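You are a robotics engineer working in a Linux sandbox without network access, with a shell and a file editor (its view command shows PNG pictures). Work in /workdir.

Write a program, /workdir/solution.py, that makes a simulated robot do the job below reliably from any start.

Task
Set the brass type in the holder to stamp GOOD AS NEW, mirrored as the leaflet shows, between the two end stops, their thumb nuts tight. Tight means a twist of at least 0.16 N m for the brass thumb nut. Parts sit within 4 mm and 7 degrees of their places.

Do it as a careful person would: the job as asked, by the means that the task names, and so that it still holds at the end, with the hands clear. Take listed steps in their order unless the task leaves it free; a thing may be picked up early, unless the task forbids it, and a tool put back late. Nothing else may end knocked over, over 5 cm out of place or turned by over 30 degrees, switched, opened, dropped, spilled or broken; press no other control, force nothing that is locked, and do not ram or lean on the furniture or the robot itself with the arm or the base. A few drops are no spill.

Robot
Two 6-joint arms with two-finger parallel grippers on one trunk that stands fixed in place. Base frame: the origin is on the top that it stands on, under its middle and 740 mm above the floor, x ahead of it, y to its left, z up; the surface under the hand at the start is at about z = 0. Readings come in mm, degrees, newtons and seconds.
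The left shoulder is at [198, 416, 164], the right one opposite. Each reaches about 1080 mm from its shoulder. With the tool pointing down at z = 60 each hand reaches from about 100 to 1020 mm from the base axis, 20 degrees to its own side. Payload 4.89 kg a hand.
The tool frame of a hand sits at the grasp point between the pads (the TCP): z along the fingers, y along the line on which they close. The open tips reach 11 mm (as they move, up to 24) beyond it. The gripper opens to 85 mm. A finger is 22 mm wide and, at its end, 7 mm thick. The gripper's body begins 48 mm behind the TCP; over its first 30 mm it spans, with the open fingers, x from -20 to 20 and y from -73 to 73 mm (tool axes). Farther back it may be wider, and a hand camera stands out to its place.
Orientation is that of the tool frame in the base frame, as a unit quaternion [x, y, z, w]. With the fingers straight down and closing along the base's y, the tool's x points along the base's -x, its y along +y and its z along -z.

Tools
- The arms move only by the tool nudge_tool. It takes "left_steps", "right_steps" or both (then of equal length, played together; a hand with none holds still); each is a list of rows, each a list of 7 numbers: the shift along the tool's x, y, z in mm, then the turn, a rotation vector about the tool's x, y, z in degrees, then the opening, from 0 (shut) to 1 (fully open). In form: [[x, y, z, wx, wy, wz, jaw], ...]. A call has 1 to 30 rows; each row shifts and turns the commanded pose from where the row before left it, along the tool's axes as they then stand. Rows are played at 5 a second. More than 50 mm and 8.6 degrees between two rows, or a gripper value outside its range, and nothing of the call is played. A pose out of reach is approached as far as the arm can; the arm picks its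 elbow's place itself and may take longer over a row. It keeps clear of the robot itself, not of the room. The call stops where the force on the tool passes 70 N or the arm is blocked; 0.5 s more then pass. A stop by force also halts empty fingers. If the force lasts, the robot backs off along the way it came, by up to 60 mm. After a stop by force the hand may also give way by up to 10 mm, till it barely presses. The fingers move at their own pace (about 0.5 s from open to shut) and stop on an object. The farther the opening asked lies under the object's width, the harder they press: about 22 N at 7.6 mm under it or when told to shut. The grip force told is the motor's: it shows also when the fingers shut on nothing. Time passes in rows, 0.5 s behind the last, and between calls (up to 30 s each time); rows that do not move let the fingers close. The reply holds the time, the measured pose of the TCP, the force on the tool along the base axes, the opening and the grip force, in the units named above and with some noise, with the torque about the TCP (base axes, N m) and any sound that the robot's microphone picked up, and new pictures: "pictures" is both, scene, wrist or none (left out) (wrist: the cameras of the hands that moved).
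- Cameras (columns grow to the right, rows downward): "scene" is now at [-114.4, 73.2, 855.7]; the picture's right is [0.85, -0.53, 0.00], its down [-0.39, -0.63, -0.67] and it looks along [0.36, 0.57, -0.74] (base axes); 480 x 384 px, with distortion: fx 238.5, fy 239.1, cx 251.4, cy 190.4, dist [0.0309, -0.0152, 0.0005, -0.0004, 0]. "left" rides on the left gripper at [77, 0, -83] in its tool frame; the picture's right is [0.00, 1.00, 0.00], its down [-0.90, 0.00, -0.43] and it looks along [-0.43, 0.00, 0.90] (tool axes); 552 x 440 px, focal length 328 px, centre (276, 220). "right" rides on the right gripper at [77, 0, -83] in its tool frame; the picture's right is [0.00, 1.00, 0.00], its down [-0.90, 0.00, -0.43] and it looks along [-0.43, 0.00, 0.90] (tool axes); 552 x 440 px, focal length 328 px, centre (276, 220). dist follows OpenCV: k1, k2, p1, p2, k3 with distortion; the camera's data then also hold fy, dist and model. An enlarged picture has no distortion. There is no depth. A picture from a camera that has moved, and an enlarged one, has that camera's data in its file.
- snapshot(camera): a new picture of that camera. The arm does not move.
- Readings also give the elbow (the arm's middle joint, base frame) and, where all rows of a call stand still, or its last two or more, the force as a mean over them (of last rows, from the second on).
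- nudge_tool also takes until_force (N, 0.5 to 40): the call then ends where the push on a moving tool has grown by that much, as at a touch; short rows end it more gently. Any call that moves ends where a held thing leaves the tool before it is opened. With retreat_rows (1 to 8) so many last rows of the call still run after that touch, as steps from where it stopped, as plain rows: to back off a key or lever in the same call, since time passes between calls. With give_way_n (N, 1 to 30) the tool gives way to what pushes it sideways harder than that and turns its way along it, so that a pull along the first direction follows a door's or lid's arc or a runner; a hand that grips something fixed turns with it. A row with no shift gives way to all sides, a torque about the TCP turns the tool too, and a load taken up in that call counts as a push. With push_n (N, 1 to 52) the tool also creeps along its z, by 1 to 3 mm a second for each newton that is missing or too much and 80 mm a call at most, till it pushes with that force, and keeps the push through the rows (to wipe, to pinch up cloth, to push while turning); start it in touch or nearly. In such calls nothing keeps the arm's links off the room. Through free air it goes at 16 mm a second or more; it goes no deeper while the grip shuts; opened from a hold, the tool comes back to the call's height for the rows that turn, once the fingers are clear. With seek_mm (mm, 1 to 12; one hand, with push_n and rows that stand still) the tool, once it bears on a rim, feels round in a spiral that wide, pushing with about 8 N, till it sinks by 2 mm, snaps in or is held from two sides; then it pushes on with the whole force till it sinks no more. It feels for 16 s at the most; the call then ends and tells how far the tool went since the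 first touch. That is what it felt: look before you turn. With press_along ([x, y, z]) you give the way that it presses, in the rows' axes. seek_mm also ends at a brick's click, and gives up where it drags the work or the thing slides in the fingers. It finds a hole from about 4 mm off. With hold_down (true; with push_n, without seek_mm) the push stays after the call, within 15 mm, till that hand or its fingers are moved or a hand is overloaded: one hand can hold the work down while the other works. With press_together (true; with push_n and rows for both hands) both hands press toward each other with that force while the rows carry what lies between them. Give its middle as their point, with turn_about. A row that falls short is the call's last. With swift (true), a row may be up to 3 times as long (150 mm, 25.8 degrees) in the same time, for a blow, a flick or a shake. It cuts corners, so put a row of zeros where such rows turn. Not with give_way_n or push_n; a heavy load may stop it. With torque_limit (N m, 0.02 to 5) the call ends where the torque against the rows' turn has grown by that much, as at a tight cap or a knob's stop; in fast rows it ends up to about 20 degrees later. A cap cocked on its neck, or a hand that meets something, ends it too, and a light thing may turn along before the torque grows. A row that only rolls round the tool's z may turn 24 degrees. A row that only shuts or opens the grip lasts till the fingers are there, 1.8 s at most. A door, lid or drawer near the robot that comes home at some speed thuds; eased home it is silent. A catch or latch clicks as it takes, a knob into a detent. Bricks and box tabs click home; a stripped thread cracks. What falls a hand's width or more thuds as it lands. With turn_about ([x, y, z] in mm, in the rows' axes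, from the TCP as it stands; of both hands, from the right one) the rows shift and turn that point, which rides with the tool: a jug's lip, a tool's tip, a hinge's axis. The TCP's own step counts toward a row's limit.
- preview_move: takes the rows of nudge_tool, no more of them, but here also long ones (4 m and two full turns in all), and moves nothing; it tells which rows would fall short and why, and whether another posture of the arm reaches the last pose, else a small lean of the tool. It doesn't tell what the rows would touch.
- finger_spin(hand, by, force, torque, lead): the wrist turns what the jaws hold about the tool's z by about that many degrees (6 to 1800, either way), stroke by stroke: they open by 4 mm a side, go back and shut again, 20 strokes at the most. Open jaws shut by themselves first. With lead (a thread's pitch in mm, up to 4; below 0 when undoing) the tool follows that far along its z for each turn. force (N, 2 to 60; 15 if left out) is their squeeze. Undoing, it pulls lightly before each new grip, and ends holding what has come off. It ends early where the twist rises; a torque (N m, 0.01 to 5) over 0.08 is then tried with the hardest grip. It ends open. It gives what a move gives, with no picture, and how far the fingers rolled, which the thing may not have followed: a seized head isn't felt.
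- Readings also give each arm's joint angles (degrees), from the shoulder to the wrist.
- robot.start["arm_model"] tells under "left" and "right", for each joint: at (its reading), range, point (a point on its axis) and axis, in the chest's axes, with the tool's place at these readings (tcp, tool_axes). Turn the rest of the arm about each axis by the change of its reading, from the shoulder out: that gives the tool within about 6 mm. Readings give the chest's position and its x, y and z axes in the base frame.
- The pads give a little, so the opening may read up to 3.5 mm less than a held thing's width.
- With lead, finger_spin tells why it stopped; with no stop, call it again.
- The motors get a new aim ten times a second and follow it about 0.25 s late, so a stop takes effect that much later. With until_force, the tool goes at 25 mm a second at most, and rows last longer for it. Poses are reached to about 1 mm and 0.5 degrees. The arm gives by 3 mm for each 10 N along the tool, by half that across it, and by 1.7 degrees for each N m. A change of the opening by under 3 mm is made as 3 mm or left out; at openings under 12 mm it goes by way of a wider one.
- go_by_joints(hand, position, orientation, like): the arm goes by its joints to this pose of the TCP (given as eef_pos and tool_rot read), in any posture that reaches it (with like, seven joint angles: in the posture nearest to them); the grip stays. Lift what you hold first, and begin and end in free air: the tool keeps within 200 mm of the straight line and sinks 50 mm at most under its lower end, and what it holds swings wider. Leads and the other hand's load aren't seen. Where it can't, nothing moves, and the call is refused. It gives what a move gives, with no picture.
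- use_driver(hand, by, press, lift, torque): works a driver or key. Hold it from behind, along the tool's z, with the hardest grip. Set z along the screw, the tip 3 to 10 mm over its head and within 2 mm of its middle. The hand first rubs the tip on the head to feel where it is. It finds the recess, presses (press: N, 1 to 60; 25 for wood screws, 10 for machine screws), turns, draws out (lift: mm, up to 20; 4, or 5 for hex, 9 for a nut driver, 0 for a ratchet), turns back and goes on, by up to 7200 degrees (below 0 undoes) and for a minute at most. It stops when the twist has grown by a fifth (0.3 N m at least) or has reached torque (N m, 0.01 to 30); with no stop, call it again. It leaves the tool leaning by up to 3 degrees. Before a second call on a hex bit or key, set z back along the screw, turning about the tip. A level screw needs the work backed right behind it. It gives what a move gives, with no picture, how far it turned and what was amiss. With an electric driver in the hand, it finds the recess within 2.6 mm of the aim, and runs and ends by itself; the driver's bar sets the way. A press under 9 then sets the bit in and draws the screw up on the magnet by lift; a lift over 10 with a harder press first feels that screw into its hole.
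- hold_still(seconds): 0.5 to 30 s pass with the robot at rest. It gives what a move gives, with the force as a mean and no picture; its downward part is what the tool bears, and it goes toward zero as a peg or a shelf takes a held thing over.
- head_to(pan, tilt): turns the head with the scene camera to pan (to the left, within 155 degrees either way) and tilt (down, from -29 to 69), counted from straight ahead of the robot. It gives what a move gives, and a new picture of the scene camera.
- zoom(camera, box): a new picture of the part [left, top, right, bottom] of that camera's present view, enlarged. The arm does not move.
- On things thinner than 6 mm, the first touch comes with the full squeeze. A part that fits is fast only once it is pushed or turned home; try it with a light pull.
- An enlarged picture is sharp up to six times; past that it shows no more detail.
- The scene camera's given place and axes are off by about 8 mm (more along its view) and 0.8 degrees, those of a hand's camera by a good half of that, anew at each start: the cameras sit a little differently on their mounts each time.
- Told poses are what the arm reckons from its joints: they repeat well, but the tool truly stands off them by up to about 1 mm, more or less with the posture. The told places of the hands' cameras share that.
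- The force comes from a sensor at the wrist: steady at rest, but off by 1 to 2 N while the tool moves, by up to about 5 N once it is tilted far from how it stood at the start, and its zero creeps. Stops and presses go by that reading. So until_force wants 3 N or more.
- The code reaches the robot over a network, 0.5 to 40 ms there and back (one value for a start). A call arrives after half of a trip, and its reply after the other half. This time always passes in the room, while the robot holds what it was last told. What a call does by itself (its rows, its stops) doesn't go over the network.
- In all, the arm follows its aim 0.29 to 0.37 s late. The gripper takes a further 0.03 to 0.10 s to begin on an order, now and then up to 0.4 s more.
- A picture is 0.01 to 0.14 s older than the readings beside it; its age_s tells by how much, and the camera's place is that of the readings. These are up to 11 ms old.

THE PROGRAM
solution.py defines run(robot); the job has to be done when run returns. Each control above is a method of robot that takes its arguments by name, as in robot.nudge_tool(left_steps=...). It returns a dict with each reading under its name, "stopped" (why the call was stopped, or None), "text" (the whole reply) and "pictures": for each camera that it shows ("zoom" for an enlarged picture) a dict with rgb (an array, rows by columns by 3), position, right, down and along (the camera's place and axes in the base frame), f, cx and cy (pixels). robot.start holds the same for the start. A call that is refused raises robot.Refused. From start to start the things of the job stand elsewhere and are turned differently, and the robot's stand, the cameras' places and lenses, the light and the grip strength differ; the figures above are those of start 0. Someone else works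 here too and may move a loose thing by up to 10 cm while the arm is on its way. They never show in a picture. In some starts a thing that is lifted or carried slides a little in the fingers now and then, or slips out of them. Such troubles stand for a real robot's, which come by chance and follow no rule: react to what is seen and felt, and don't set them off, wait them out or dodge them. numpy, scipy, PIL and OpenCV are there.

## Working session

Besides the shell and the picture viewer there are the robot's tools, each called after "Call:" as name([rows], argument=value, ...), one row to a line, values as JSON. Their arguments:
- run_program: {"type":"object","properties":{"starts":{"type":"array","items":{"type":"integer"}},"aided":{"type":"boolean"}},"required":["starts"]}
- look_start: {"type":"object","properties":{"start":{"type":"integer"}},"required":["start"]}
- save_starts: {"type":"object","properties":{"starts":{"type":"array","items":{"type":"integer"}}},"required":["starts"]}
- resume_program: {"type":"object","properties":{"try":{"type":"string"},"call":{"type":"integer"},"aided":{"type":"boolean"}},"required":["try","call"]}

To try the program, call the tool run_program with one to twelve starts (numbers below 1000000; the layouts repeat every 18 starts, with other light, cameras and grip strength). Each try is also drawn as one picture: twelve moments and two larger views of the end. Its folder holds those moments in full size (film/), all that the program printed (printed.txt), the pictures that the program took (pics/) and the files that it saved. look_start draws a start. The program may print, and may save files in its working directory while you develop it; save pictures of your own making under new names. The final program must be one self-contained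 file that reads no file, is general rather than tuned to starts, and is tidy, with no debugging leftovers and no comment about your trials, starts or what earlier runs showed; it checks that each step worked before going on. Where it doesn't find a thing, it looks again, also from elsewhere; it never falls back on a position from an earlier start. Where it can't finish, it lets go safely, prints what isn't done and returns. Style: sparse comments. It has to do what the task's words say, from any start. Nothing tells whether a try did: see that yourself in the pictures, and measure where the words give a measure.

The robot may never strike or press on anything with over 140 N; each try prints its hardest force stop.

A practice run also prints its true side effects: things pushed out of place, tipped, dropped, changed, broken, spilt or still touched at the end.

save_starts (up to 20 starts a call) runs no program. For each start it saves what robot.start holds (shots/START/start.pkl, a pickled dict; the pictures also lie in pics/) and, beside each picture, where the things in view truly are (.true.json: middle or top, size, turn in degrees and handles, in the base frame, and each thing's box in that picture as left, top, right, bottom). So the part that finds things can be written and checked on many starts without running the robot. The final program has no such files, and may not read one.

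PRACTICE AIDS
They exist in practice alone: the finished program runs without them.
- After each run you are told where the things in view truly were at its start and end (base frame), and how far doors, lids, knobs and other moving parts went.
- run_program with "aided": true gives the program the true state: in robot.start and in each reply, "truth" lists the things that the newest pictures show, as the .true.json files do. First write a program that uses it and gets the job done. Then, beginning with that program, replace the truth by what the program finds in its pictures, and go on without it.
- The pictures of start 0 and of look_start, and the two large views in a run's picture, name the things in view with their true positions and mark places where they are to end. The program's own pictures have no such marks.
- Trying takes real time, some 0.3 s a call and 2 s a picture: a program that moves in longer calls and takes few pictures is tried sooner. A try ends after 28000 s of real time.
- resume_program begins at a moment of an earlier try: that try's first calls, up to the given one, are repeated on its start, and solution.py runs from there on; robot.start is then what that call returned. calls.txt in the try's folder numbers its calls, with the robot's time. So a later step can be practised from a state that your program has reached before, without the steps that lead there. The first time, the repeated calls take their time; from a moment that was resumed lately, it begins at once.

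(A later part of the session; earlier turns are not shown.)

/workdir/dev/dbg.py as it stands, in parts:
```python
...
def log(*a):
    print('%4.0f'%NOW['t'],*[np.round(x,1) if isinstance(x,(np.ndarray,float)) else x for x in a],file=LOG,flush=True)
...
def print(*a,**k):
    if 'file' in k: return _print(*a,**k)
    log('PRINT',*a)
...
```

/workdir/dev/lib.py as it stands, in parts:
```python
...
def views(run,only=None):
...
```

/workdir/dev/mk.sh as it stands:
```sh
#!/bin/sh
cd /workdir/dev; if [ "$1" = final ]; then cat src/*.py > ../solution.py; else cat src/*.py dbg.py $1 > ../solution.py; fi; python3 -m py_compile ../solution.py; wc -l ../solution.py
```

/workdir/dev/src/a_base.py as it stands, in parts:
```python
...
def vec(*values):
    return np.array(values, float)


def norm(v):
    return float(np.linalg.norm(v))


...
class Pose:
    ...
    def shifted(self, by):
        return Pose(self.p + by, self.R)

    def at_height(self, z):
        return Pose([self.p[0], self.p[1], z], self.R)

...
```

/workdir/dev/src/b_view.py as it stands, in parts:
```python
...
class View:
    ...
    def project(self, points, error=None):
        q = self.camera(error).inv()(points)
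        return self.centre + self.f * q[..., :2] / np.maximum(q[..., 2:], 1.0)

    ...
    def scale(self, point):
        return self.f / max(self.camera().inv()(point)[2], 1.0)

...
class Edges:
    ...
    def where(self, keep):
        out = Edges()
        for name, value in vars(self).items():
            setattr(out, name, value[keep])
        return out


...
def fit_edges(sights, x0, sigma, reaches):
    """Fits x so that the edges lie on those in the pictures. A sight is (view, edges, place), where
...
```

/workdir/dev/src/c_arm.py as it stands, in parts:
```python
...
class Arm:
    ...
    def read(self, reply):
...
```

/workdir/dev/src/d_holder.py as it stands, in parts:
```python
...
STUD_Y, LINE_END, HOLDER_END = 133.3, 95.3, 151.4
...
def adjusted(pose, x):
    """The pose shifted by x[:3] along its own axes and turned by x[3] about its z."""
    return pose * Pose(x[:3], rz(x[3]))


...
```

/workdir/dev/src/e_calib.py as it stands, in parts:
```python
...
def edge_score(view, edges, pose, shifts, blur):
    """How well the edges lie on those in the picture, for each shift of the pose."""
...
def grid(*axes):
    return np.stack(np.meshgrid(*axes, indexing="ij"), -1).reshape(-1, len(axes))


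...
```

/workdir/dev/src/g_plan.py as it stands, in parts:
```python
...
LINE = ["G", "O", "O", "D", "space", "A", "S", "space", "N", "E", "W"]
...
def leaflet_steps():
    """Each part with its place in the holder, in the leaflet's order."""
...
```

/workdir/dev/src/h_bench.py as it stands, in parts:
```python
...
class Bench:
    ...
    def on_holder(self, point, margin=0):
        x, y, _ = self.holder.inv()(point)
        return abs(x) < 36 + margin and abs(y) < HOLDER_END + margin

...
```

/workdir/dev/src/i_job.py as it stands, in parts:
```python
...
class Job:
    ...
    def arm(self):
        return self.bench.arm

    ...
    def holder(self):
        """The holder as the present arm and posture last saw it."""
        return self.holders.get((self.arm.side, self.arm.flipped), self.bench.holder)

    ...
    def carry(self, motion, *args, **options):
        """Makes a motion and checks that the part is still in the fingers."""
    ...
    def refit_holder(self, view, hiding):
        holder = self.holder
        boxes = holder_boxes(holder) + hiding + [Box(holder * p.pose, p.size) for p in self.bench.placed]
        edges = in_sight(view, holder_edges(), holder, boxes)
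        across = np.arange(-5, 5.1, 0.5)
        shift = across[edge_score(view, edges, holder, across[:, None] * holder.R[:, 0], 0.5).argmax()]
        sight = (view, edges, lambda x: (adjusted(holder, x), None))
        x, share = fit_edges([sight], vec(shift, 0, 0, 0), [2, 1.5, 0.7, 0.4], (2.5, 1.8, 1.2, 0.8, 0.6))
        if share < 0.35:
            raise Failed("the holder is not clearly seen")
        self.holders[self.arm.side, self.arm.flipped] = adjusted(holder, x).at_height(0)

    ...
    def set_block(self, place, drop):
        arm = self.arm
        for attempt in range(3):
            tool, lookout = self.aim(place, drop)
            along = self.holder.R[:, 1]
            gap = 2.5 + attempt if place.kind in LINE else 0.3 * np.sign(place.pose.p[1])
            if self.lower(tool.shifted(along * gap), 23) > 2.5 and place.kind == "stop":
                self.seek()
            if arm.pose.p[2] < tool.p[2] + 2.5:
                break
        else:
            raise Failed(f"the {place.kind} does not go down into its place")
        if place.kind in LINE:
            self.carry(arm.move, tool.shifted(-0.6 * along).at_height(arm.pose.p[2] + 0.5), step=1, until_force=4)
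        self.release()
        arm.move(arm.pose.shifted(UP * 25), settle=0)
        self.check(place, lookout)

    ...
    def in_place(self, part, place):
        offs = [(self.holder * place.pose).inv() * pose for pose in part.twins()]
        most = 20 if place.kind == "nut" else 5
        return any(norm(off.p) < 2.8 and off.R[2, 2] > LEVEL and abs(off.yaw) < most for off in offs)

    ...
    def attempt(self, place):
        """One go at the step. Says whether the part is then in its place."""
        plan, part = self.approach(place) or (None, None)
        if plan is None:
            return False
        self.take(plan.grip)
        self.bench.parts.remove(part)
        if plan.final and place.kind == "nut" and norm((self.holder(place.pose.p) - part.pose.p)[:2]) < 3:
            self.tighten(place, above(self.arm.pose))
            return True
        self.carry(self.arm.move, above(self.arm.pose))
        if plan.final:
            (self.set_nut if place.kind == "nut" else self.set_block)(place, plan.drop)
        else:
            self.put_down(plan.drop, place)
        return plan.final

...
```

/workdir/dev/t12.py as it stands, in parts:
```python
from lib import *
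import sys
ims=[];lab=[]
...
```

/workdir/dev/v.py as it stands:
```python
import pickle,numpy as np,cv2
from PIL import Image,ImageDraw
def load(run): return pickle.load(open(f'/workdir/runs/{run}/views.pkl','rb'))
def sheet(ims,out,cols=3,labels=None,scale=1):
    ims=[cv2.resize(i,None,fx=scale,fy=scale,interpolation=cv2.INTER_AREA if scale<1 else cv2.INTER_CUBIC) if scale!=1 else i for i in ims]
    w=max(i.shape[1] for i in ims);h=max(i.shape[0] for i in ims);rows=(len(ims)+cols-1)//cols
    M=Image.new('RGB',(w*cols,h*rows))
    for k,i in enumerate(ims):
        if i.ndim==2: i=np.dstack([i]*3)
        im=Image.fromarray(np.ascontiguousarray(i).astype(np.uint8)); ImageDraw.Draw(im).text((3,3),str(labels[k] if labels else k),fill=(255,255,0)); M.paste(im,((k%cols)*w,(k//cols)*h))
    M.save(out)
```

```bash
cd /workdir/dev; python3 - <<'E'
import re
def sub(f,a,b):
    s=open(f).read(); assert s.count(a)==1,(f,a,s.count(a)); open(f,'w').write(s.replace(a,b))
sub('src/h_bench.py',"return abs(x) < 36 + margin and abs(y) < HOLDER_END + margin","return bool(abs(x) < 36 + margin and abs(y) < HOLDER_END + margin)")
sub('src/i_job.py','''        across = np.arange(-5, 5.1, 0.5)
        shift = across[edge_score(view, edges, holder, across[:, None] * holder.R[:, 0], 0.5).argmax()]
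        sight = (view, edges, lambda x: (adjusted(holder, x), None))
        x, share = fit_edges([sight], vec(shift, 0, 0, 0), [2, 1.5, 0.7, 0.4], (2.5, 1.8, 1.2, 0.8, 0.6))
''','''        off_stud = abs(edges.points[:, 0]) > 5
        end_in_sight = (off_stud & (abs(edges.tangents[:, 0]) > 0.7)).sum() >= 12
        edges = edges.where(off_stud | end_in_sight)
        span = np.arange(-5, 5.1, 0.5)
        shifts = grid(span, span if end_in_sight else [0], [0])
        score = edge_score(view, edges, holder, shifts @ holder.R.T, 0.5) - 0.003 * abs(shifts[:, 1])
        sight = (view, edges, lambda x: (adjusted(holder, x), None))
        x, share = fit_edges([sight], np.r_[shifts[score.argmax()], 0], [2, 1.5 if end_in_sight else 0.01, 0.7, 0.4],
                             (1.5, 1.2, 0.8, 0.6))
''')
sub('src/i_job.py','''            self.carry(arm.move, tool.shifted(-0.6 * along).at_height(arm.pose.p[2] + 0.5), step=1, until_force=4)
''','''            home = tool.shifted(-along * (0.7 if place.kind == LINE[-1] else 0.0))
            self.carry(arm.move, home.at_height(arm.pose.p[2] + 0.5), step=1, until_force=4)
''')
sub('src/i_job.py','''norm((self.holder(place.pose.p) - part.pose.p)[:2]) < 3:''','''norm((self.holder(place.pose.p) - part.pose.p)[:2]) < 7:''')
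sub('src/i_job.py','''norm(off.p) < 2.8''','''norm(off.p) < 3.0''')
E
cat > t14.py <<'E'
from lib import *
import sys
class J(Job):
    def __init__(s): pass
for run in sys.argv[1:]:
    V=views(run,['aim','inspect']); steps=leaflet_steps(); H0=None; out=[]
    for v in V:
        if v.holder is None: continue
        H0=H0 or v.holder
        i=int(re.match(r'\d+',v.d['step']).group()) if v.tag=='aim' else 15
        res=[]
        for d in ([0,0,0],[2,3,0],[-2,-3,0]):
            j=J(); j.bench=type('B',(),{})(); j.bench.placed=steps[:i]; j.bench.arm=v.arm; v.arm.flipped=False; j.holders={}; j.bench.holder=H0.shifted(d)
            try: j.refit_holder(v,[p.box for p in v.found] if v.tag=='aim' else []); res.append((j.holder.p-H0.p)[:2].round(1).tolist())
            except Failed: res.append(None)
        print(run,v.n,v.d['step'],res)
E
sed -i 's/^import sys/import sys,re/' t14.py; python3 t14.py 015_start4 015_start0
```

```text
015_start4 38 0stop [[0.0, -0.0], [-0.0, -0.0], [0.0, -0.0]]
015_start4 42 1nut [[-0.3, -0.0], [-0.4, -0.0], [-0.4, -0.0]]
015_start4 46 2G [[0.2, 0.0], [0.2, 0.0], [0.2, 0.0]]
015_start4 50 3O [[0.1, -0.1], [0.1, -0.1], [0.1, -0.1]]
015_start4 54 4O [[0.2, -0.0], [0.2, 3.0], [0.2, -3.0]]
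015_start4 58 5D [[0.1, -0.0], [0.1, 3.0], [0.1, -3.0]]
015_start4 62 6space [[-0.1, 0.0], [-0.1, 3.0], [-0.1, -3.0]]
015_start4 66 7A [[-0.1, 0.0], [-0.1, 3.0], [-0.1, -3.0]]
015_start4 70 8S [[-0.1, 0.0], [-0.1, 3.0], [-0.1, -3.0]]
015_start4 74 9space [[0.0, -0.0], [0.0, 3.0], [0.0, -3.0]]
015_start4 78 10N [[-0.0, 0.0], [-0.0, 3.0], [0.0, -3.0]]
015_start4 82 11E [[-0.1, 0.0], [-0.1, 3.0], [-0.1, -3.0]]
015_start4 86 12W [[0.1, 0.0], [0.1, 3.0], [0.1, -3.0]]
015_start4 90 13stop [[-0.1, 0.1], [-0.1, 0.2], [-0.1, 0.2]]
015_start4 102 14nut [[-0.1, 0.1], [-0.1, 0.1], [-0.1, 0.1]]
015_start0 40 0stop [[-0.0, -0.0], [-0.0, 0.0], [-0.0, -0.0]]
015_start0 45 1nut [[-0.1, -0.2], [-0.1, -0.2], [-0.1, -0.2]]
015_start0 49 2G [[0.0, -0.0], [0.0, -0.3], [0.1, -3.0]]
015_start0 53 3O [[0.1, 0.0], [0.1, 3.0], [0.1, -3.0]]
015_start0 57 4O [[0.2, 0.0], [0.2, 3.0], [0.2, -3.0]]
015_start0 61 5D [[0.5, 0.0], [0.4, 3.0], [0.5, -3.0]]
015_start0 65 6space [[0.0, 0.0], [0.0, 3.0], [0.0, -3.0]]
015_start0 69 7A [[0.3, 0.0], [0.3, 3.0], [0.3, -3.0]]
015_start0 73 8S [[0.4, 0.0], [0.3, 3.0], [0.4, -3.0]]
015_start0 77 9space [[0.4, 0.0], [0.4, 3.0], [0.4, -3.0]]
015_start0 81 10N [[0.3, 0.0], [0.3, 3.0], [0.3, 0.1]]
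015_start0 85 11E [[0.5, 0.2], [0.5, 0.2], [0.5, 0.2]]
015_start0 89 12W [[0.4, 0.1], [0.4, 0.2], [0.4, 0.1]]
015_start0 93 13stop [[0.8, -0.2], [0.8, -0.2], [0.8, -0.2]]
015_start0 97 14nut [[0.7, 0.7], [0.7, 0.7], [0.7, 0.6]]
015_start0 99 14nut [[0.4, 0.0], [0.4, 3.0], [0.4, -3.0]]
015_start0 100 14nut [[0.3, 0.3], [0.3, 0.3], [0.3, 0.3]]
015_start0 101 14nut [[0.5, 0.0], [0.5, 3.0], [0.5, -3.0]]
015_start0 102 14nut [[0.5, 0.4], [0.5, 0.4], [0.4, 0.4]]
015_start0 103 14nut [[0.2, 0.2], [0.2, 0.2], [0.1, 0.2]]
015_start0 104 14nut [[0.2, 0.0], [0.2, 3.0], [0.2, -3.0]]
015_start0 105 14nut [[0.1, 0.1], [0.1, 0.1], [0.1, 0.1]]
015_start0 106 14nut [[0.2, 0.0], [0.1, 3.0], [0.2, -3.0]]
```

```bash
cd /workdir/dev; ./mk.sh; cat > lg.sh <<'E'
#!/bin/sh
# lg.sh RUN
for d in /workdir/runs/$1_start*; do echo "=== $d"; grep -E "FAILED|PRINT|locate|search|SOUND|Error|check .* False|FORCED|seek|end real" $d/log.txt | cut -c1-170 | head -${2:-30}; echo "   bars $(grep -c ' bar ' $d/log.txt) detours $(grep -c DETOUR $d/log.txt)"; done
E
chmod +x lg.sh
```

```text
2008 ../solution.py
```

Call:
run_program(starts=[3,8,10,14,15,16,17])

```text
start 3: the program ran to its end; ended at 5596 s after 1065 calls; force stops 0; side effects: none; picture: runs/016_start3/film.png
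truly, at the start (base frame, mm): letter g type middle [255.0, 364.0, 20.0], turned -76.0 degrees; letter o type middle [147.0, -181.0, 20.0], turned -95.0 degrees; letter o type middle [303.0, 420.0, 20.0], turned -99.0 degrees; letter d type middle [206.0, -132.0, 20.0], turned -95.0 degrees; blank type space middle [462.0, 65.0, 10.0], turned -164.0 degrees; letter s type middle [255.0, -190.0, 20.0], turned -95.0 degrees; blank type space middle [164.0, 112.0, 10.0], turned -31.0 degrees; letter n type middle [205.0, 390.0, 20.0], turned -179.0 degrees; letter e type middle [201.0, -185.0, 20.0], turned -95.0 degrees; letter w type middle [250.0, 429.0, 20.0], turned -99.0 degrees; black end stop middle [416.0, -4.0, 6.0], turned -111.0 degrees; black end stop middle [379.0, 224.0, 6.0], turned 75.0 degrees; brass thumb nut middle [398.0, 77.0, 6.0], turned -88.0 degrees; brass thumb nut middle [360.0, 136.0, 6.0], turned -117.0 degrees; leaflet middle [585.0, 121.0, 133.0], turned -90.0 degrees; letter l type middle [313.0, -141.0, 20.0], turned -95.0 degrees
truly, at the end (base frame, mm): letter g type middle [259.0, 14.0, 34.0], turned -90.0 degrees; letter o type middle [259.0, 54.0, 34.0], turned -90.0 degrees; letter o type middle [259.0, 34.0, 34.0], turned -90.0 degrees; letter d type middle [259.0, 73.0, 34.0], turned -90.0 degrees; blank type space middle [260.0, 88.0, 32.0], turned -90.0 degrees; letter a type middle [259.0, 103.0, 34.0], turned -90.0 degrees; blank type space middle [259.0, 131.0, 32.0], turned 90.0 degrees; letter n type middle [259.0, 146.0, 34.0], turned -90.0 degrees; letter e type middle [259.0, 162.0, 34.0], turned -90.0 degrees; letter w type middle [259.0, 182.0, 34.0], turned -90.0 degrees; black end stop middle [259.0,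 -20.0, 27.0], turned -90.0 degrees; black end stop middle [259.0, 221.0, 28.0], turned 89.0 degrees; brass thumb nut middle [259.0, -33.0, 38.0], turned -20.0 degrees; brass thumb nut middle [260.0, 233.0, 39.0], turned 18.0 degrees; letter i type middle [294.0, 367.0, 20.0], turned -99.0 degrees; type board middle [272.0, 398.0, 6.0], turned -99.0 degrees

start 8: the program ran to its end; ended at 5095 s after 837 calls; force stops 0; side effects: none; picture: runs/016_start8/film.png
truly, at the start (base frame, mm): letter g type middle [315.0, 336.0, 20.0], turned -93.0 degrees; letter o type middle [235.0, -172.0, 20.0], turned -100.0 degrees; letter o type middle [372.0, 386.0, 20.0], turned -93.0 degrees; letter d type middle [297.0, -129.0, 20.0], turned -100.0 degrees; blank type space middle [119.0, 250.0, 10.0], turned -124.0 degrees; letter a type middle [264.0, 393.0, 20.0], turned -93.0 degrees; letter s type middle [341.0, -191.0, 20.0], turned -100.0 degrees; blank type space middle [330.0, 98.0, 10.0], turned -71.0 degrees; letter n type middle [261.0, 339.0, 20.0], turned -93.0 degrees; letter e type middle [288.0, -182.0, 20.0], turned -100.0 degrees; letter w type middle [305.0, 403.0, 20.0], turned 138.0 degrees; black end stop middle [427.0, -2.0, 6.0], turned -112.0 degrees; black end stop middle [419.0, 176.0, 6.0], turned 100.0 degrees; brass thumb nut middle [356.0, 180.0, 6.0], turned -10.0 degrees; brass thumb nut middle [406.0, 119.0, 6.0], turned -77.0 degrees; leaflet middle [585.0, 139.0, 133.0], turned -90.0 degrees
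truly, at the end (base frame, mm): letter g type middle [259.0, 15.0, 34.0], turned -90.0 degrees; letter o type middle [259.0, 34.0, 34.0], turned -90.0 degrees; letter o type middle [259.0, 54.0, 34.0], turned 90.0 degrees; letter d type middle [259.0, 73.0, 34.0], turned -89.0 degrees; blank type space middle [259.0, 88.0, 32.0], turned -89.0 degrees; letter a type middle [259.0, 103.0, 34.0], turned -89.0 degrees; letter s type middle [259.0, 119.0, 34.0], turned -90.0 degrees; blank type space middle [259.0, 133.0, 32.0], turned -90.0 degrees; letter n type middle [259.0, 147.0, 34.0], turned -90.0 degrees; letter e type middle [259.0, 162.0, 34.0], turned -90.0 degrees; letter w type middle [259.0, 182.0, 34.0], turned -90.0 degrees; black end stop middle [259.0, -20.0, 28.0], turned -90.0 degrees; black end stop middle [259.0, 221.0, 28.0], turned 89.0 degrees; brass thumb nut middle [259.0, 233.0, 39.0], turned -164.0 degrees; brass thumb nut middle [259.0, -33.0, 38.0], turned 6.0 degrees; letter i type middle [369.0, 333.0, 20.0], turned -93.0 degrees

start 10: the program ran to its end; ended at 1253 s after 774 calls; force stops 0; side effects: none; picture: runs/016_start10/film.png
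truly, at the start (base frame, mm): letter g type middle [250.0, 355.0, 20.0], turned -79.0 degrees; letter o type middle [234.0, -186.0, 20.0], turned -165.0 degrees; letter o type middle [273.0, 427.0, 20.0], turned -149.0 degrees; letter d type middle [294.0, -133.0, 20.0], turned -91.0 degrees; blank type space middle [317.0, 180.0, 6.0], turned 24.0 degrees; letter s type middle [344.0, -212.0, 20.0], turned -39.0 degrees; blank type space middle [433.0, -231.0, 18.0], turned -128.0 degrees; letter n type middle [197.0, 345.0, 20.0], turned -79.0 degrees; letter e type middle [307.0, -193.0, 20.0], turned -96.0 degrees; letter w type middle [239.0, 408.0, 20.0], turned -79.0 degrees; black end stop middle [452.0, 82.0, 6.0], turned -82.0 degrees; black end stop middle [350.0, 251.0, 6.0], turned 105.0 degrees; brass thumb nut middle [363.0, 185.0, 6.0], turned -108.0 degrees; brass thumb nut middle [337.0, 54.0, 6.0], turned 30.0 degrees; letter i type middle [303.0, 366.0, 20.0], turned -79.0 degrees; leaflet middle [578.0, 52.0, 133.0], turned -90.0 degrees
truly, at the end (base frame, mm): letter g type middle [259.0, 15.0, 34.0], turned -90.0 degrees; letter o type middle [259.0, 34.0, 34.0], turned -90.0 degrees; letter o type middle [259.0, 54.0, 34.0], turned -90.0 degrees; letter d type middle [259.0, 73.0, 34.0], turned -90.0 degrees; blank type space middle [259.0, 88.0, 32.0], turned -90.0 degrees; letter a type middle [259.0, 103.0, 34.0], turned -90.0 degrees; letter s type middle [259.0, 118.0, 34.0], turned -90.0 degrees; blank type space middle [259.0, 131.0, 32.0], turned 90.0 degrees; letter n type middle [259.0, 145.0, 34.0], turned -90.0 degrees; letter e type middle [259.0, 160.0, 34.0], turned -90.0 degrees; letter w type middle [259.0, 180.0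, 34.0], turned -90.0 degrees; black end stop middle [259.0, 221.0, 28.0], turned 90.0 degrees; black end stop middle [259.0, -20.0, 28.0], turned -90.0 degrees; brass thumb nut middle [259.0, -33.0, 38.0], turned -38.0 degrees; brass thumb nut middle [259.0, 233.0, 38.0], turned 90.0 degrees; letter m type middle [259.0, -134.0, 20.0], turned -96.0 degrees

start 14: the program ran to its end; ended at 622 s after 319 calls; force stops 0; side effects: none; picture: runs/016_start14/film.png
truly, at the start (base frame, mm): letter g type middle [176.0, 841.0, 20.0], turned -82.0 degrees; letter o type middle [215.0, 316.0, 20.0], turned -94.0 degrees; letter o type middle [222.0, 902.0, 20.0], turned -82.0 degrees; letter d type middle [273.0, 366.0, 20.0], turned -94.0 degrees; blank type space middle [176.0, 687.0, 10.0], turned 67.0 degrees; letter a type middle [115.0, 887.0, 20.0], turned -82.0 degrees; letter s type middle [323.0, 308.0, 20.0], turned -94.0 degrees; blank type space middle [345.0, 686.0, 10.0], turned 121.0 degrees; letter n type middle [122.0, 834.0, 20.0], turned -82.0 degrees; letter e type middle [281.0, 325.0, 20.0], turned -51.0 degrees; letter w type middle [168.0, 895.0, 20.0], turned -82.0 degrees; black end stop middle [398.0, 728.0, 6.0], turned 113.0 degrees; brass thumb nut middle [391.0, 570.0, 6.0], turned -113.0 degrees; brass thumb nut middle [330.0, 600.0, 6.0], turned -52.0 degrees; letter i type middle [229.0, 849.0, 20.0], turned -82.0 degrees; type board middle [199.0, 872.0, 6.0], turned -82.0 degrees
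truly, at the end (base frame, mm): letter g type middle [259.0, 515.0, 34.0], turned -90.0 degrees; letter o type middle [215.0, 316.0, 20.0], turned -94.0 degrees; letter o type middle [259.0, 534.0, 34.0], turned -90.0 degrees; letter d type middle [273.0, 366.0, 20.0], turned -94.0 degrees; blank type space middle [176.0, 687.0, 10.0], turned 67.0 degrees; letter a type middle [115.0, 887.0, 20.0], turned -82.0 degrees; letter s type middle [323.0, 308.0, 20.0], turned -94.0 degrees; blank type space middle [345.0, 686.0, 10.0], turned 121.0 degrees; letter n type middle [122.0, 834.0, 20.0], turned -82.0 degrees; letter e type middle [281.0, 325.0, 20.0], turned -51.0 degrees; letter w type middle [168.0, 895.0, 20.0], turned -82.0 degrees; black end stop middle [259.0, 480.0, 27.0], turned -91.0 degrees; black end stop middle [398.0, 728.0, 6.0], turned 113.0 degrees; brass thumb nut middle [259.0, 467.0, 38.0], turned -61.0 degrees; brass thumb nut middle [330.0, 600.0, 6.0], turned -52.0 degrees; letter m type middle [219.0, 370.0, 20.0], turned -94.0 degrees

start 15: the program ran to its end; ended at 982 s after 592 calls; force stops 0; side effects: none; picture: runs/016_start15/film.png
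truly, at the start (base frame, mm): letter g type middle [226.0, 609.0, 20.0], turned 161.0 degrees; letter o type middle [151.0, 131.0, 20.0], turned -115.0 degrees; letter o type middle [257.0, 656.0, 20.0], turned -79.0 degrees; letter d type middle [235.0, 137.0, 20.0], turned -129.0 degrees; blank type space middle [242.0, 490.0, 10.0], turned 128.0 degrees; letter a type middle [155.0, 647.0, 20.0], turned 108.0 degrees; letter s type middle [249.0, 86.0, 20.0], turned -115.0 degrees; blank type space middle [446.0, 339.0, 10.0], turned 23.0 degrees; letter e type middle [209.0, 91.0, 20.0], turned 35.0 degrees; letter w type middle [215.0, 654.0, 20.0], turned -121.0 degrees; black end stop middle [450.0, 197.0, 6.0], turned -78.0 degrees; black end stop middle [415.0, 494.0, 6.0], turned 82.0 degrees; brass thumb nut middle [435.0, 294.0, 6.0], turned -76.0 degrees; brass thumb nut middle [434.0, 391.0, 6.0], turned 170.0 degrees; letter l type middle [321.0, 113.0, 20.0], turned -115.0 degrees; dark heel lift middle [369.0, -44.0, 5.0], turned -80.0 degrees
truly, at the end (base frame, mm): letter g type middle [309.0, 264.0, 34.0], turned -90.0 degrees; letter o type middle [309.0, 284.0, 34.0], turned -90.0 degrees; letter o type middle [309.0, 305.0, 34.0], turned 90.0 degrees; letter d type middle [309.0, 324.0, 34.0], turned -90.0 degrees; blank type space middle [309.0, 382.0, 32.0], turned -90.0 degrees; letter a type middle [309.0, 353.0, 34.0], turned -90.0 degrees; letter s type middle [309.0, 369.0, 34.0], turned -90.0 degrees; blank type space middle [309.0, 339.0, 32.0], turned 90.0 degrees; letter n type middle [309.0, 397.0, 34.0], turned -90.0 degrees; letter e type middle [309.0, 412.0, 34.0], turned -90.0 degrees; letter w type middle [309.0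, 432.0, 34.0], turned -90.0 degrees; black end stop middle [309.0, 229.0, 27.0], turned -89.0 degrees; black end stop middle [309.0, 471.0, 27.0], turned 90.0 degrees; brass thumb nut middle [309.0, 217.0, 38.0], turned 0.0 degrees; brass thumb nut middle [309.0, 483.0, 38.0], turned -105.0 degrees; letter l type middle [321.0, 113.0, 20.0], turned -115.0 degrees

start 16: the program ran to its end; ended at 860 s after 493 calls; force stops 0; side effects: none; picture: runs/016_start16/film.png
truly, at the start (base frame, mm): letter g type middle [165.0, 769.0, 20.0], turned -63.0 degrees; letter o type middle [266.0, 317.0, 20.0], turned -47.0 degrees; letter o type middle [188.0, 841.0, 20.0], turned -63.0 degrees; letter d type middle [312.0, 397.0, 20.0], turned 38.0 degrees; blank type space middle [411.0, 627.0, 10.0], turned 40.0 degrees; letter a type middle [92.0, 792.0, 20.0], turned -63.0 degrees; letter s type middle [363.0, 336.0, 20.0], turned -76.0 degrees; blank type space middle [323.0, 562.0, 10.0], turned -25.0 degrees; letter n type middle [117.0, 744.0, 20.0], turned -63.0 degrees; letter e type middle [311.0, 323.0, 20.0], turned -76.0 degrees; letter w type middle [140.0, 817.0, 20.0], turned -63.0 degrees; black end stop middle [417.0, 495.0, 6.0], turned -111.0 degrees; black end stop middle [369.0, 721.0, 6.0], turned 9.0 degrees; brass thumb nut middle [366.0, 567.0, 6.0], turned -77.0 degrees; leaflet middle [583.0, -40.0, 133.0], turned -90.0 degrees; letter i type middle [213.0, 793.0, 20.0], turned -63.0 degrees
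truly, at the end (base frame, mm): letter g type middle [260.0, 514.0, 34.0], turned -90.0 degrees; letter o type middle [259.0, 534.0, 34.0], turned 90.0 degrees; letter o type middle [260.0, 554.0, 34.0], turned -90.0 degrees; letter d type middle [259.0, 573.0, 34.0], turned -90.0 degrees; blank type space middle [260.0, 588.0, 32.0], turned 90.0 degrees; letter a type middle [260.0, 603.0, 34.0], turned -90.0 degrees; letter s type middle [259.0, 618.0, 34.0], turned -90.0 degrees; blank type space middle [259.0, 631.0, 32.0], turned -90.0 degrees; letter n type middle [259.0, 645.0, 34.0], turned -90.0 degrees; letter w type middle [259.0, 681.0, 34.0], turned -90.0 degrees; black end stop middle [260.0, 480.0, 27.0], turned -90.0 degrees; black end stop middle [259.0, 721.0, 27.0], turned 90.0 degrees; brass thumb nut middle [259.0, 733.0, 38.0], turned -130.0 degrees; brass thumb nut middle [259.0, 467.0, 38.0], turned -125.0 degrees; letter l type middle [402.0, 401.0, 20.0], turned -76.0 degrees; type board middle [331.0, 355.0, 6.0], turned -76.0 degrees

start 17: the program ran to its end; ended at 1062 s after 925 calls; force stops 0; side effects: card bar was pushed out of place; picture: runs/016_start17/film.png
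truly, at the start (base frame, mm): letter g type middle [238.0, 343.0, 20.0], turned 0.0 degrees; letter o type middle [245.0, -193.0, 20.0], turned -83.0 degrees; letter o type middle [270.0, 403.0, 20.0], turned -63.0 degrees; letter d type middle [292.0, -133.0, 20.0], turned -83.0 degrees; letter s type middle [352.0, -181.0, 20.0], turned -83.0 degrees; letter n type middle [199.0, 305.0, 20.0], turned -63.0 degrees; letter e type middle [299.0, -187.0, 20.0], turned -83.0 degrees; letter w type middle [223.0, 378.0, 20.0], turned -63.0 degrees; black end stop middle [427.0, 110.0, 6.0], turned -73.0 degrees; black end stop middle [342.0, 194.0, 6.0], turned 77.0 degrees; brass thumb nut middle [331.0, 61.0, 6.0], turned -110.0 degrees; brass thumb nut middle [346.0, 109.0, 6.0], turned 112.0 degrees; leaflet middle [582.0, 143.0, 133.0], turned -89.0 degrees; black rubber heel tip middle [409.0, -379.0, 5.0], turned -90.0 degrees; type board middle [322.0, -157.0, 6.0], turned -83.0 degrees; leaflet middle [583.0, -540.0, 133.0], turned -90.0 degrees
truly, at the end (base frame, mm): letter g type middle [259.0, 14.0, 34.0], turned -90.0 degrees; letter o type middle [259.0, 54.0, 34.0], turned -90.0 degrees; letter o type middle [259.0, 34.0, 34.0], turned -90.0 degrees; letter d type middle [259.0, 73.0, 34.0], turned -90.0 degrees; blank type space middle [293.0, -8.0, 18.0], turned 26.0 degrees; letter n type middle [200.0, 305.0, 20.0], turned -63.0 degrees; letter e type middle [299.0, -187.0, 20.0], turned -83.0 degrees; letter w type middle [223.0, 378.0, 20.0], turned -63.0 degrees; black end stop middle [259.0, -20.0, 27.0], turned -90.0 degrees; black end stop middle [342.0, 194.0, 6.0], turned 77.0 degrees; brass thumb nut middle [331.0, 61.0, 6.0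], turned -110.0 degrees; brass thumb nut middle [259.0, -33.0, 38.0], turned 174.0 degrees; brass binding bar middle [402.0, 50.0, 4.0], turned 180.0 degrees; leaflet middle [582.0, 143.0, 133.0], turned -89.0 degrees; letter l type middle [400.0, -120.0, 20.0], turned -83.0 degrees; type board middle [322.0, -157.0, 6.0], turned -83.0 degrees
```

```bash
cd /workdir/dev; ./lg.sh 016 28
```

```text
=== /workdir/runs/016_start10
 505 PRINT the A slipped out of the fingers
 555 locate v80-83 [344.7 355.3  14. ] A(342.9,353.5,15.9|-236 h18 s0.59) tilt 92
 555 locate v80-83 [344.7 355.3  14. ] space(343.5,354.8,18.3|-11 h12 s0.36) tilt 89
 555 locate v80-83 [344.7 355.3  14. ] nut(344.2,353.7,17.6|-113 h14 s0.18) tilt 172
 555 search A [312.5 282.   67.3] -> A(342.9,353.5,15.9|-236 h18 s1.00)
 864 seek [256.2 220.1  72.6]
 888 seek [258.1 218.4  71.8]
 913 seek [255.8 219.   73.2]
 913 PRINT the stop does not go down into its place
 957 seek [258.6 223.1  73.5]
 981 seek [261.9 220.5  72.4]
1006 seek [257.5 221.2  71.2]
1006 PRINT the stop does not go down into its place
1028 PRINT the stop slipped out of the fingers
1034 search stop [325.9 192.1  68.1] -> stop(360.9,109.4,5.0|-63 h11 s1.00)
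1089 seek [259.1 232.5  65.8]
1252 PRINT the last look does not show the stop in its place
1252 end real 1063.6 161
   bars 1 detours 11
=== /workdir/runs/016_start14
 164 seek [258.4 477.2  83.8]
 190 check v47 False nut(259.2,467.3,38.6|0 h11 s0.14) [ 0.5  0.6  0.1 -0.   0.  -0. ]
 277 locate v48-51 [258.7 466.7  38.5] nut(260.7,478.9,42.9|-8 h21 s0.88) tilt 29
 277 locate v48-51 [258.7 466.7  38.5] space(260.2,481.0,41.2|-4 h24 s0.31) tilt 56
 277 PRINT the nut is not in its place
 376 seek [258.6 466.4  65.4]
 590 FAILED plan no hand gets at the O at [217. 318.  19.]
 590 PRINT no hand gets at the O at [217. 318.  19.]
 590 FAILED plan no hand gets at the O at [217. 318.  19.]
 590 PRINT no hand gets at the O at [217. 318.  19.]
 590 FAILED plan no hand gets at the O at [217. 318.  19.]
 590 PRINT no hand gets at the O at [217. 318.  19.]
 590 FAILED plan no hand gets at the O at [217. 318.  19.]
 590 PRINT no hand gets at the O at [217. 318.  19.]
 590 FAILED plan no hand gets at the O at [217. 318.  19.]
 590 PRINT no hand gets at the O at [217. 318.  19.]
 590 FAILED plan no hand gets at the O at [217. 318.  19.]
 590 PRINT no hand gets at the O at [217. 318.  19.]
 590 FAILED plan no hand gets at the O at [217. 318.  19.]
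 590 PRINT no hand gets at the O at [217. 318.  19.]
 590 FAILED plan no hand gets at the O at [217. 318.  19.]
 590 PRINT no hand gets at the O at [217. 318.  19.]
 590 FAILED plan no hand gets at the O at [217. 318.  19.]
 590 PRINT no hand gets at the O at [217. 318.  19.]
 590 FAILED plan no hand gets at the O at [217. 318.  19.]
 590 PRINT no hand gets at the O at [217. 318.  19.]
 590 FAILED plan no hand gets at the O at [217. 318.  19.]
 590 PRINT no hand gets at the O at [217. 318.  19.]
   bars 5 detours 2
=== /workdir/runs/016_start15
  90 seek [308.7 227.8  52.5]
 588 check v79 False space(309.0,381.0,31.7|-0 h19 s0.23) [ 0.  -2.   0.2  0.  -0.  -0.3]
 622 locate v80-83 [309.  382.9  31.5] space(308.8,385.9,31.3|0 h19 s0.72) tilt 179
 622 locate v80-83 [309.  382.9  31.5] nut(308.4,386.5,34.3|-85 h24 s0.37) tilt 87
 622 PRINT the space is not in its place
 982 PRINT the last look does not show the nut in its place
 982 PRINT the last look does not show the space in its place
 982 end real 809.9 116
   bars 5 detours 4
=== /workdir/runs/016_start16
 860 end real 722.9 105
   bars 1 detours 0
=== /workdir/runs/016_start17
 125 seek [259.8 -33.1  65.3]
 653 FAILED take the grip on the space is wrong
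 653 PRINT the grip on the space is wrong
 708 locate v141-144 [299.  575.7  14. ] space(298.3,592.2,11.7|-180 h15 s0.41) tilt 81
 708 locate v141-144 [299.  575.7  14. ] nut(297.7,592.3,10.6|-221 h13 s0.19) tilt 174
 708 search space [299.6 551.4  19. ] -> space(298.3,592.2,11.7|-180 h15 s1.00)
 734 PRINT there is no free spot for the space
 753 PRINT there is no free spot for the space
 776 PRINT there is no free spot for the space
 788 PRINT there is no free spot for the space
 814 PRINT there is no free spot for the space
 837 PRINT there is no free spot for the space
 853 PRINT there is no free spot for the space
 867 PRINT there is no free spot for the space
 887 PRINT there is no free spot for the space
 907 PRINT there is no free spot for the space
 929 PRINT there is no free spot for the space
 941 PRINT there is no free spot for the space
 964 PRINT there is no free spot for the space
 964 PRINT the space could not be set; not set: space, N, E, W, stop, nut
 998 PRINT there is no free spot for the space
1027 PRINT there is no free spot for the space
1053 PRINT there is no free spot for the space
1062 end real 1095.2 243
   bars 96 detours 10
=== /workdir/runs/016_start3
  83 PRINT the stop slipped out of the fingers
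  92 search stop [415.6  -4.9  66.6] -> stop(418.7,-4.9,5.4|-14 h11 s1.00)
 105 PRINT the stop slipped out of the fingers
 129 locate v56-59 [380.5 217.4  14. ] stop(379.2,216.5,4.6|2 h25 s0.23) tilt 91
 156 locate v60-63 [238.1 219.9  35. ] stop(284.3,210.7,25.2|-64 h53 s0.14) tilt 75
 183 locate v64-67 [238.1 246.1  35. ] stop(229.8,239.7,21.3|46 h52 s0.11) tilt 87
 210 locate v68-71 [283.6 100.9  35. ] stop(287.9,115.5,24.6|-223 h52 s0.18) tilt 85
 237 search stop [378.6 224.9  66.9] -> stop(379.4,215.8,5.2|-189 h11 s1.00)
 281 PRINT the nut slipped out of the fingers
 304 locate v110-113 [344.1 -59.2   5.6] nut(343.7,-58.8,6.0|12 h11 s0.97) tilt 180
 304 locate v110-113 [344.1 -59.2   5.6] space(342.6,-58.5,5.5|-267 h15 s0.25) tilt 99
 304 search nut [322.9   3.3  72.5] -> nut(343.7,-58.8,6.0|12 h11 s1.00)
 633 PRINT the space slipped out of the fingers
 640 search space [462.3  64.8  65.1] -> space(437.8,176.7,9.5|-258 h19 s1.00)
 656 PRINT the space slipped out of the fingers
 690 locate v154-157 [177.9 100.   14. ] space(179.4,100.8,8.9|84 h19 s0.77) tilt 180
 690 locate v154-157 [177.9 100.   14. ] nut(179.3,100.2,8.7|-185 h23 s0.36) tilt 90
 690 search space [191.4  93.3  65.3] -> space(179.4,100.8,8.9|84 h19 s1.00)
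 853 PRINT the N slipped out of the fingers
 876 search N [201.8 364.   66. ] -> N(203.2,373.8,19.5|-104 h23 s1.00)
1360 PRINT the nut is not tight yet
1684 PRINT the nut is not tight yet
2010 PRINT the nut is not tight yet
2333 PRINT the nut is not tight yet
2658 PRINT the nut is not tight yet
2984 PRINT the nut is not tight yet
3307 PRINT the nut is not tight yet
3633 PRINT the nut is not tight yet
   bars 4 detours 4
=== /workdir/runs/016_start8
  77 FAILED take the stop has been moved
  77 PRINT the stop has been moved
  93 PRINT the stop slipped out of the fingers
 102 search stop [418.7 176.7  67.4] -> stop(446.3,194.9,5.2|-244 h11 s1.00)
 722 PRINT the nut slipped out of the fingers
 754 locate v125-128 [380.9 218.3  14. ] nut(381.0,218.4,5.6|-135 h11 s0.84) tilt 180
 754 locate v125-128 [380.9 218.3  14. ] space(382.4,218.8,5.7|79 h16 s0.23) tilt 98
 754 search nut [355.1 179.6  70.2] -> nut(381.0,218.4,5.6|-135 h11 s1.00)
1112 PRINT the nut is not tight yet
1457 PRINT the nut is not tight yet
1784 PRINT the nut is not tight yet
2119 PRINT the nut is not tight yet
2454 PRINT the nut is not tight yet
2779 PRINT the nut is not tight yet
3116 PRINT the nut is not tight yet
3444 PRINT the nut is not tight yet
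3780 PRINT the nut is not tight yet
4096 PRINT the nut is not tight yet
4442 PRINT the nut is not tight yet
4768 PRINT the nut is not tight yet
5093 PRINT the nut is not tight yet
5093 PRINT the nut could not be set; not set: nut
5095 end real 3596.4 169
   bars 0 detours 2
```

```bash
cd /workdir; sed -n '/step 13stop/,$p' runs/016_start8/log.txt | head -52| cut -c1-170; grep -n "finger_spin" runs/016_start8/calls.txt | head -12 | cut -c1-260; ls runs/016_start8
```

```text
 672 == step 13stop
 672 plan right  (446.3,194.9,30.1|206,0.0) 33.0 -> (259.4,220.6,52.1|-90,0.0) 
 674 look v103 stop(446.3,194.9,5.2|-244 h11 s1.00) -> stop(446.7,194.4,4.0|-245 h11 s0.81)
 674 plan right  (446.7,194.4,30.1|205,0.0) 33.0 -> (259.4,220.6,52.1|-90,0.0) 
 680 took v104 20.8 [ 0.3  0.  24.8] s0.95 [ 0.2  0.2 -1.1]
 684 held [ 0.1  0.  26.4] s1.00 [-0.2  0.   1.6 -0.  -0.3  0.1]
 684 holder v105 [259.6  99.6   0. ] 0.1 share 0.89 [ 0.1 -0.8 -0.4 -0.1]
 693 lower -1.4 [ 0.2  0.2 -1.4] [-0.3 -0.1  1.9]
 694 released (259.6,220.6,52.4|270,0.4)
 697 check v106 True stop(258.4,219.0,27.5|-180 h11 s0.56) [-1.1 -0.9 -0.  -0.  -0.   0.1]
 697 == step 14nut
 708 survey stop(543.0,-0.8,10.5|-182 h21 s0.49)1 I(368.7,332.8,19.5|-3 h23 s1.06)5 nut(355.9,182.5,5.8|78 h11 s0.96)2 M(244.5,-118.0,19.6|-10 h23 s0.82)4 L(404.1,-146.9,
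 708 plan right  (355.9,182.5,26.8|198,0.0) 35.3 -> (259.4,233.6,59.8|-90,0.0) 
 715 look v115 nut(355.9,182.5,5.8|78 h11 s0.96) -> nut(355.4,179.8,6.5|-102 h11 s0.94)
 715 plan right  (355.4,179.8,26.8|198,0.0) 35.3 -> (259.4,233.6,59.8|-90,0.0) 
 720 took v116 22.8 [ 0.3 -0.  21.7] s0.92 [ 0.1 -0.1  0.4]
 722 STOP stopped in row 4 (right hand): the held thing left the tool; the commanded pose is now the measured one
 722 PRINT the nut slipped out of the fingers
 754 locate v125-128 [380.9 218.3  14. ] nut(381.0,218.4,5.6|-135 h11 s0.84) tilt 180
 754 locate v125-128 [380.9 218.3  14. ] space(382.4,218.8,5.7|79 h16 s0.23) tilt 98
 754 search nut [355.1 179.6  70.2] -> nut(381.0,218.4,5.6|-135 h11 s1.00)
 754 plan right  (381.0,218.4,26.8|195,0.0) 35.3 -> (259.4,233.6,59.8|-90,0.0) 
 767 look v129 nut(381.0,218.4,5.6|-135 h11 s1.00) -> nut(380.4,218.7,6.5|-135 h11 s0.88)
 767 plan right  (380.4,218.7,26.8|195,0.0) 35.3 -> (259.4,233.6,59.8|-90,0.0) 
 772 took v130 23.2 [-0.2 -0.  22. ] s0.88 [-0.2 -0.3  0.3]
 777 held [-0. -0. 21.] s0.81 [ 0.1 -0.  -1.  -0.  -0.8 -0. ]
 777 holder v131 [259.7  99.5   0. ] 0.1 share 0.99 [ 0.1 -0.  -0.6  0. ]
 783 lower -4.4 [-0.1 -1.  -4.4] [-0.9  0.1  0.3]
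1112 check v132 True nut(259.9,232.7,39.3|0 h11 s0.88) [ 0.5 -0.2  0.8 -0.  -0.  -0. ]
1112 PRINT the nut is not tight yet
1112 plan right  (259.4,232.8,58.8|-90,0.0) 35.3 -> (259.4,233.6,59.8|-90,0.0) 
1113 look v133 nut(259.4,232.8,38.5|0 h11 s1.00) -> nut(259.4,232.9,38.8|0 h11 s1.00)
1113 plan right  (259.4,232.9,58.8|-90,0.0) 35.3 -> (259.4,233.6,59.8|-90,0.0) 
1118 took v134 22.5 [-0.5 -0.  21.4] s0.59 [0.3 0.6 0.2]
1457 check v135 True nut(259.8,232.2,39.2|0 h11 s0.52) [ 0.4 -0.6  0.7  0.   0.  -0. ]
1457 PRINT the nut is not tight yet
1457 plan right  (259.4,232.8,58.8|-90,0.0) 35.3 -> (259.4,233.6,59.8|-90,0.0) 
1459 look v136 nut(259.4,232.8,38.5|0 h11 s1.00) -> nut(260.0,232.7,38.7|0 h11 s1.00)
1459 plan right  (260.0,232.7,58.8|-90,0.0) 35.3 -> (259.4,233.6,59.8|-90,0.0) 
1464 took v137 22.5 [ 0.2  0.  20.9] s0.54 [-0.4  0.8  0.2]
1784 check v138 True nut(259.6,231.9,39.5|0 h11 s0.55) [ 0.2 -0.9  1.   0.   0.  -0. ]
1784 PRINT the nut is not tight yet
1784 plan right  (259.4,232.8,58.8|-90,0.0) 35.3 -> (259.4,233.6,59.8|-90,0.0) 
1785 look v139 nut(259.4,232.8,38.5|0 h11 s1.00) -> nut(259.7,232.1,38.8|0 h11 s1.00)
1785 plan right  (259.7,232.1,58.8|-90,0.0) 35.3 -> (259.4,233.6,59.8|-90,0.0) 
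1791 took v140 22.5 [-0.1 -0.  21.8] s0.52 [0.1 0.9 0.2]
2119 check v141 True nut(259.9,231.9,39.1|0 h11 s0.51) [ 0.5 -0.9  0.6  0.   0.  -0. ]
2119 PRINT the nut is not tight yet
2119 plan right  (259.4,232.8,58.8|-90,0.0) 35.3 -> (259.4,233.6,59.8|-90,0.0) 
2120 look v142 nut(259.4,232.8,38.5|0 h11 s1.00) -> nut(260.1,232.5,38.6|0 h11 s1.00)
2120 plan right  (260.1,232.5,58.8|-90,0.0) 35.3 -> (259.4,233.6,59.8|-90,0.0) 
2126 took v143 22.5 [-0.5  0.  21.8] s0.58 [-0.2  0.7  0.1]
157:157 213.7 s finger_spin
158:158 273.9 s finger_spin
159:159 308.2 s finger_spin
573:573 844.3 s finger_spin
574:574 903.2 s finger_spin
575:575 972.5 s finger_spin
576:576 1031.8 s finger_spin
577:577 1101.3 s finger_spin
594:594 1179.7 s finger_spin
595:595 1248.6 s finger_spin
596:596 1308.2 s finger_spin
597:597 1377.4 s finger_spin
calls.txt
film
film.png
log.txt
pics
printed.txt
solution.py
views.pkl
```

```bash
cd /workdir; sed -n '/step 13stop/,$p' runs/016_start3/log.txt | head -30| cut -c1-170;  tail -4 runs/016_start3/log.txt
```

```text
 997 == step 13stop
 997 plan right  (378.0,215.4,30.1|260,0.0) 33.0 -> (258.6,219.9,52.1|270,0.0) 
 999 look v199 stop(378.0,215.4,5.2|-190 h11 s0.88) -> stop(379.2,215.7,5.0|-190 h11 s0.83)
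 999 plan right  (379.2,215.7,30.1|260,0.0) 33.0 -> (258.6,219.9,52.1|270,0.0) 
1004 took v200 20.7 [ 0.5 -0.  24.6] s0.90 [ 0.1  0.3 -0.6]
1008 held [-0.1  0.  25.4] s0.94 [-0.6  0.   0.8  0.  -0.1  0.1]
1008 holder v201 [259.   99.6   0. ] -0.1 share 0.91 [ 0.2 -0.7  0.1  0. ]
1016 lower -0.6 [ 0.   0.2 -0.6] [ 0.8 -0.3  1.2]
1018 released (259.3,220.3,52.2|-90,0.1)
1020 check v202 True stop(258.5,219.8,27.5|-182 h11 s0.57) [-0.7 -0.   0.   0.  -0.  -1.8]
1020 == step 14nut
1022 plan right  (342.7,-59.3,26.8|192,0.0) 35.3 -> (258.7,232.9,59.8|270,0.0) 
1025 look v203 nut(342.7,-59.3,5.8|-78 h11 s0.93) -> nut(343.0,-58.9,7.1|-78 h11 s0.89)
1025 plan right  (343.0,-58.9,26.8|192,0.0) 35.3 -> (258.7,232.9,59.8|270,0.0) 
1031 took v204 22.8 [ 0.4  0.  21.5] s0.97 [ 0.6 -0.2  0.5]
1036 held [ 1.  -0.  20.3] s0.90 [ 0.5 -0.  -1.2 -0.   0.  -0. ]
1036 holder v205 [258.9  99.6   0. ] -0.1 share 1.00 [-0.1  0.   0.2  0. ]
1043 lower -4.9 [ 0.   0.2 -4.9] [-0.1 -0.3  0.3]
1360 check v206 True nut(258.9,233.0,39.5|-0 h11 s0.96) [-0.2  0.1  1.  -0.  -0.  -0. ]
1360 PRINT the nut is not tight yet
1360 plan right  (259.1,232.9,58.8|270,0.0) 35.3 -> (258.7,232.9,59.8|270,0.0) 
1362 look v207 nut(259.1,232.9,38.5|-0 h11 s1.00) -> nut(259.3,233.4,38.8|-0 h11 s1.00)
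1362 plan right  (259.3,233.4,58.8|270,0.0) 35.3 -> (258.7,232.9,59.8|270,0.0) 
1367 took v208 22.5 [ 0.3  0.  21.4] s0.60 [-0.1  0.7  0.3]
1684 check v209 True nut(259.9,232.8,39.4|-0 h11 s0.61) [ 0.8 -0.1  0.9  0.   0.  -0. ]
1684 PRINT the nut is not tight yet
1684 plan right  (259.1,232.9,58.8|270,0.0) 35.3 -> (258.7,232.9,59.8|270,0.0) 
1685 look v210 nut(259.1,232.9,38.5|-0 h11 s1.00) -> nut(260.1,233.1,38.7|-0 h11 s1.00)
1685 plan right  (260.1,233.1,58.8|270,0.0) 35.3 -> (258.7,232.9,59.8|270,0.0) 
1691 took v211 21.9 [-0.1  0.  20.9] s0.64 [-0.4  0.6  0.2]
5594 check v245 True nut(259.8,232.5,39.4|-0 h11 s0.59) [ 0.6 -0.3  0.9  0.  -0.  -0. ]
5594 PRINT the nut is not tight yet
5594 PRINT the nut could not be set; not set: nut
5596 end real 3870.2 246
```

```bash
cd /workdir/dev; cat > t15.py <<'E'
from lib import *
ims=[];names=[]
for run,idx in (('016_start8',[116,130,131,132]),('016_start3',[204,205,206])):
    V=views(run,['take','aim','check'])
    nuts=[v for v in V if v.d['step']=='1nut']+[v for v in V if v.n in idx]
    for v in nuts:
        p=v.found[0]; u=v.project(p.pose.p); r=int(20*v.scale(p.pose.p))
        im=cv2.getRectSubPix(v.raw,(2*r,2*r),tuple(map(float,u))); ims.append(cv2.resize(im,(300,300),interpolation=cv2.INTER_CUBIC)); names.append('%s %d %s %s'%(run[-6:],v.n,v.tag,v.d['step']))
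sheet(ims,'m1.png',5,names,1)
E
python3 t15.py
```

```text
(no output)
```

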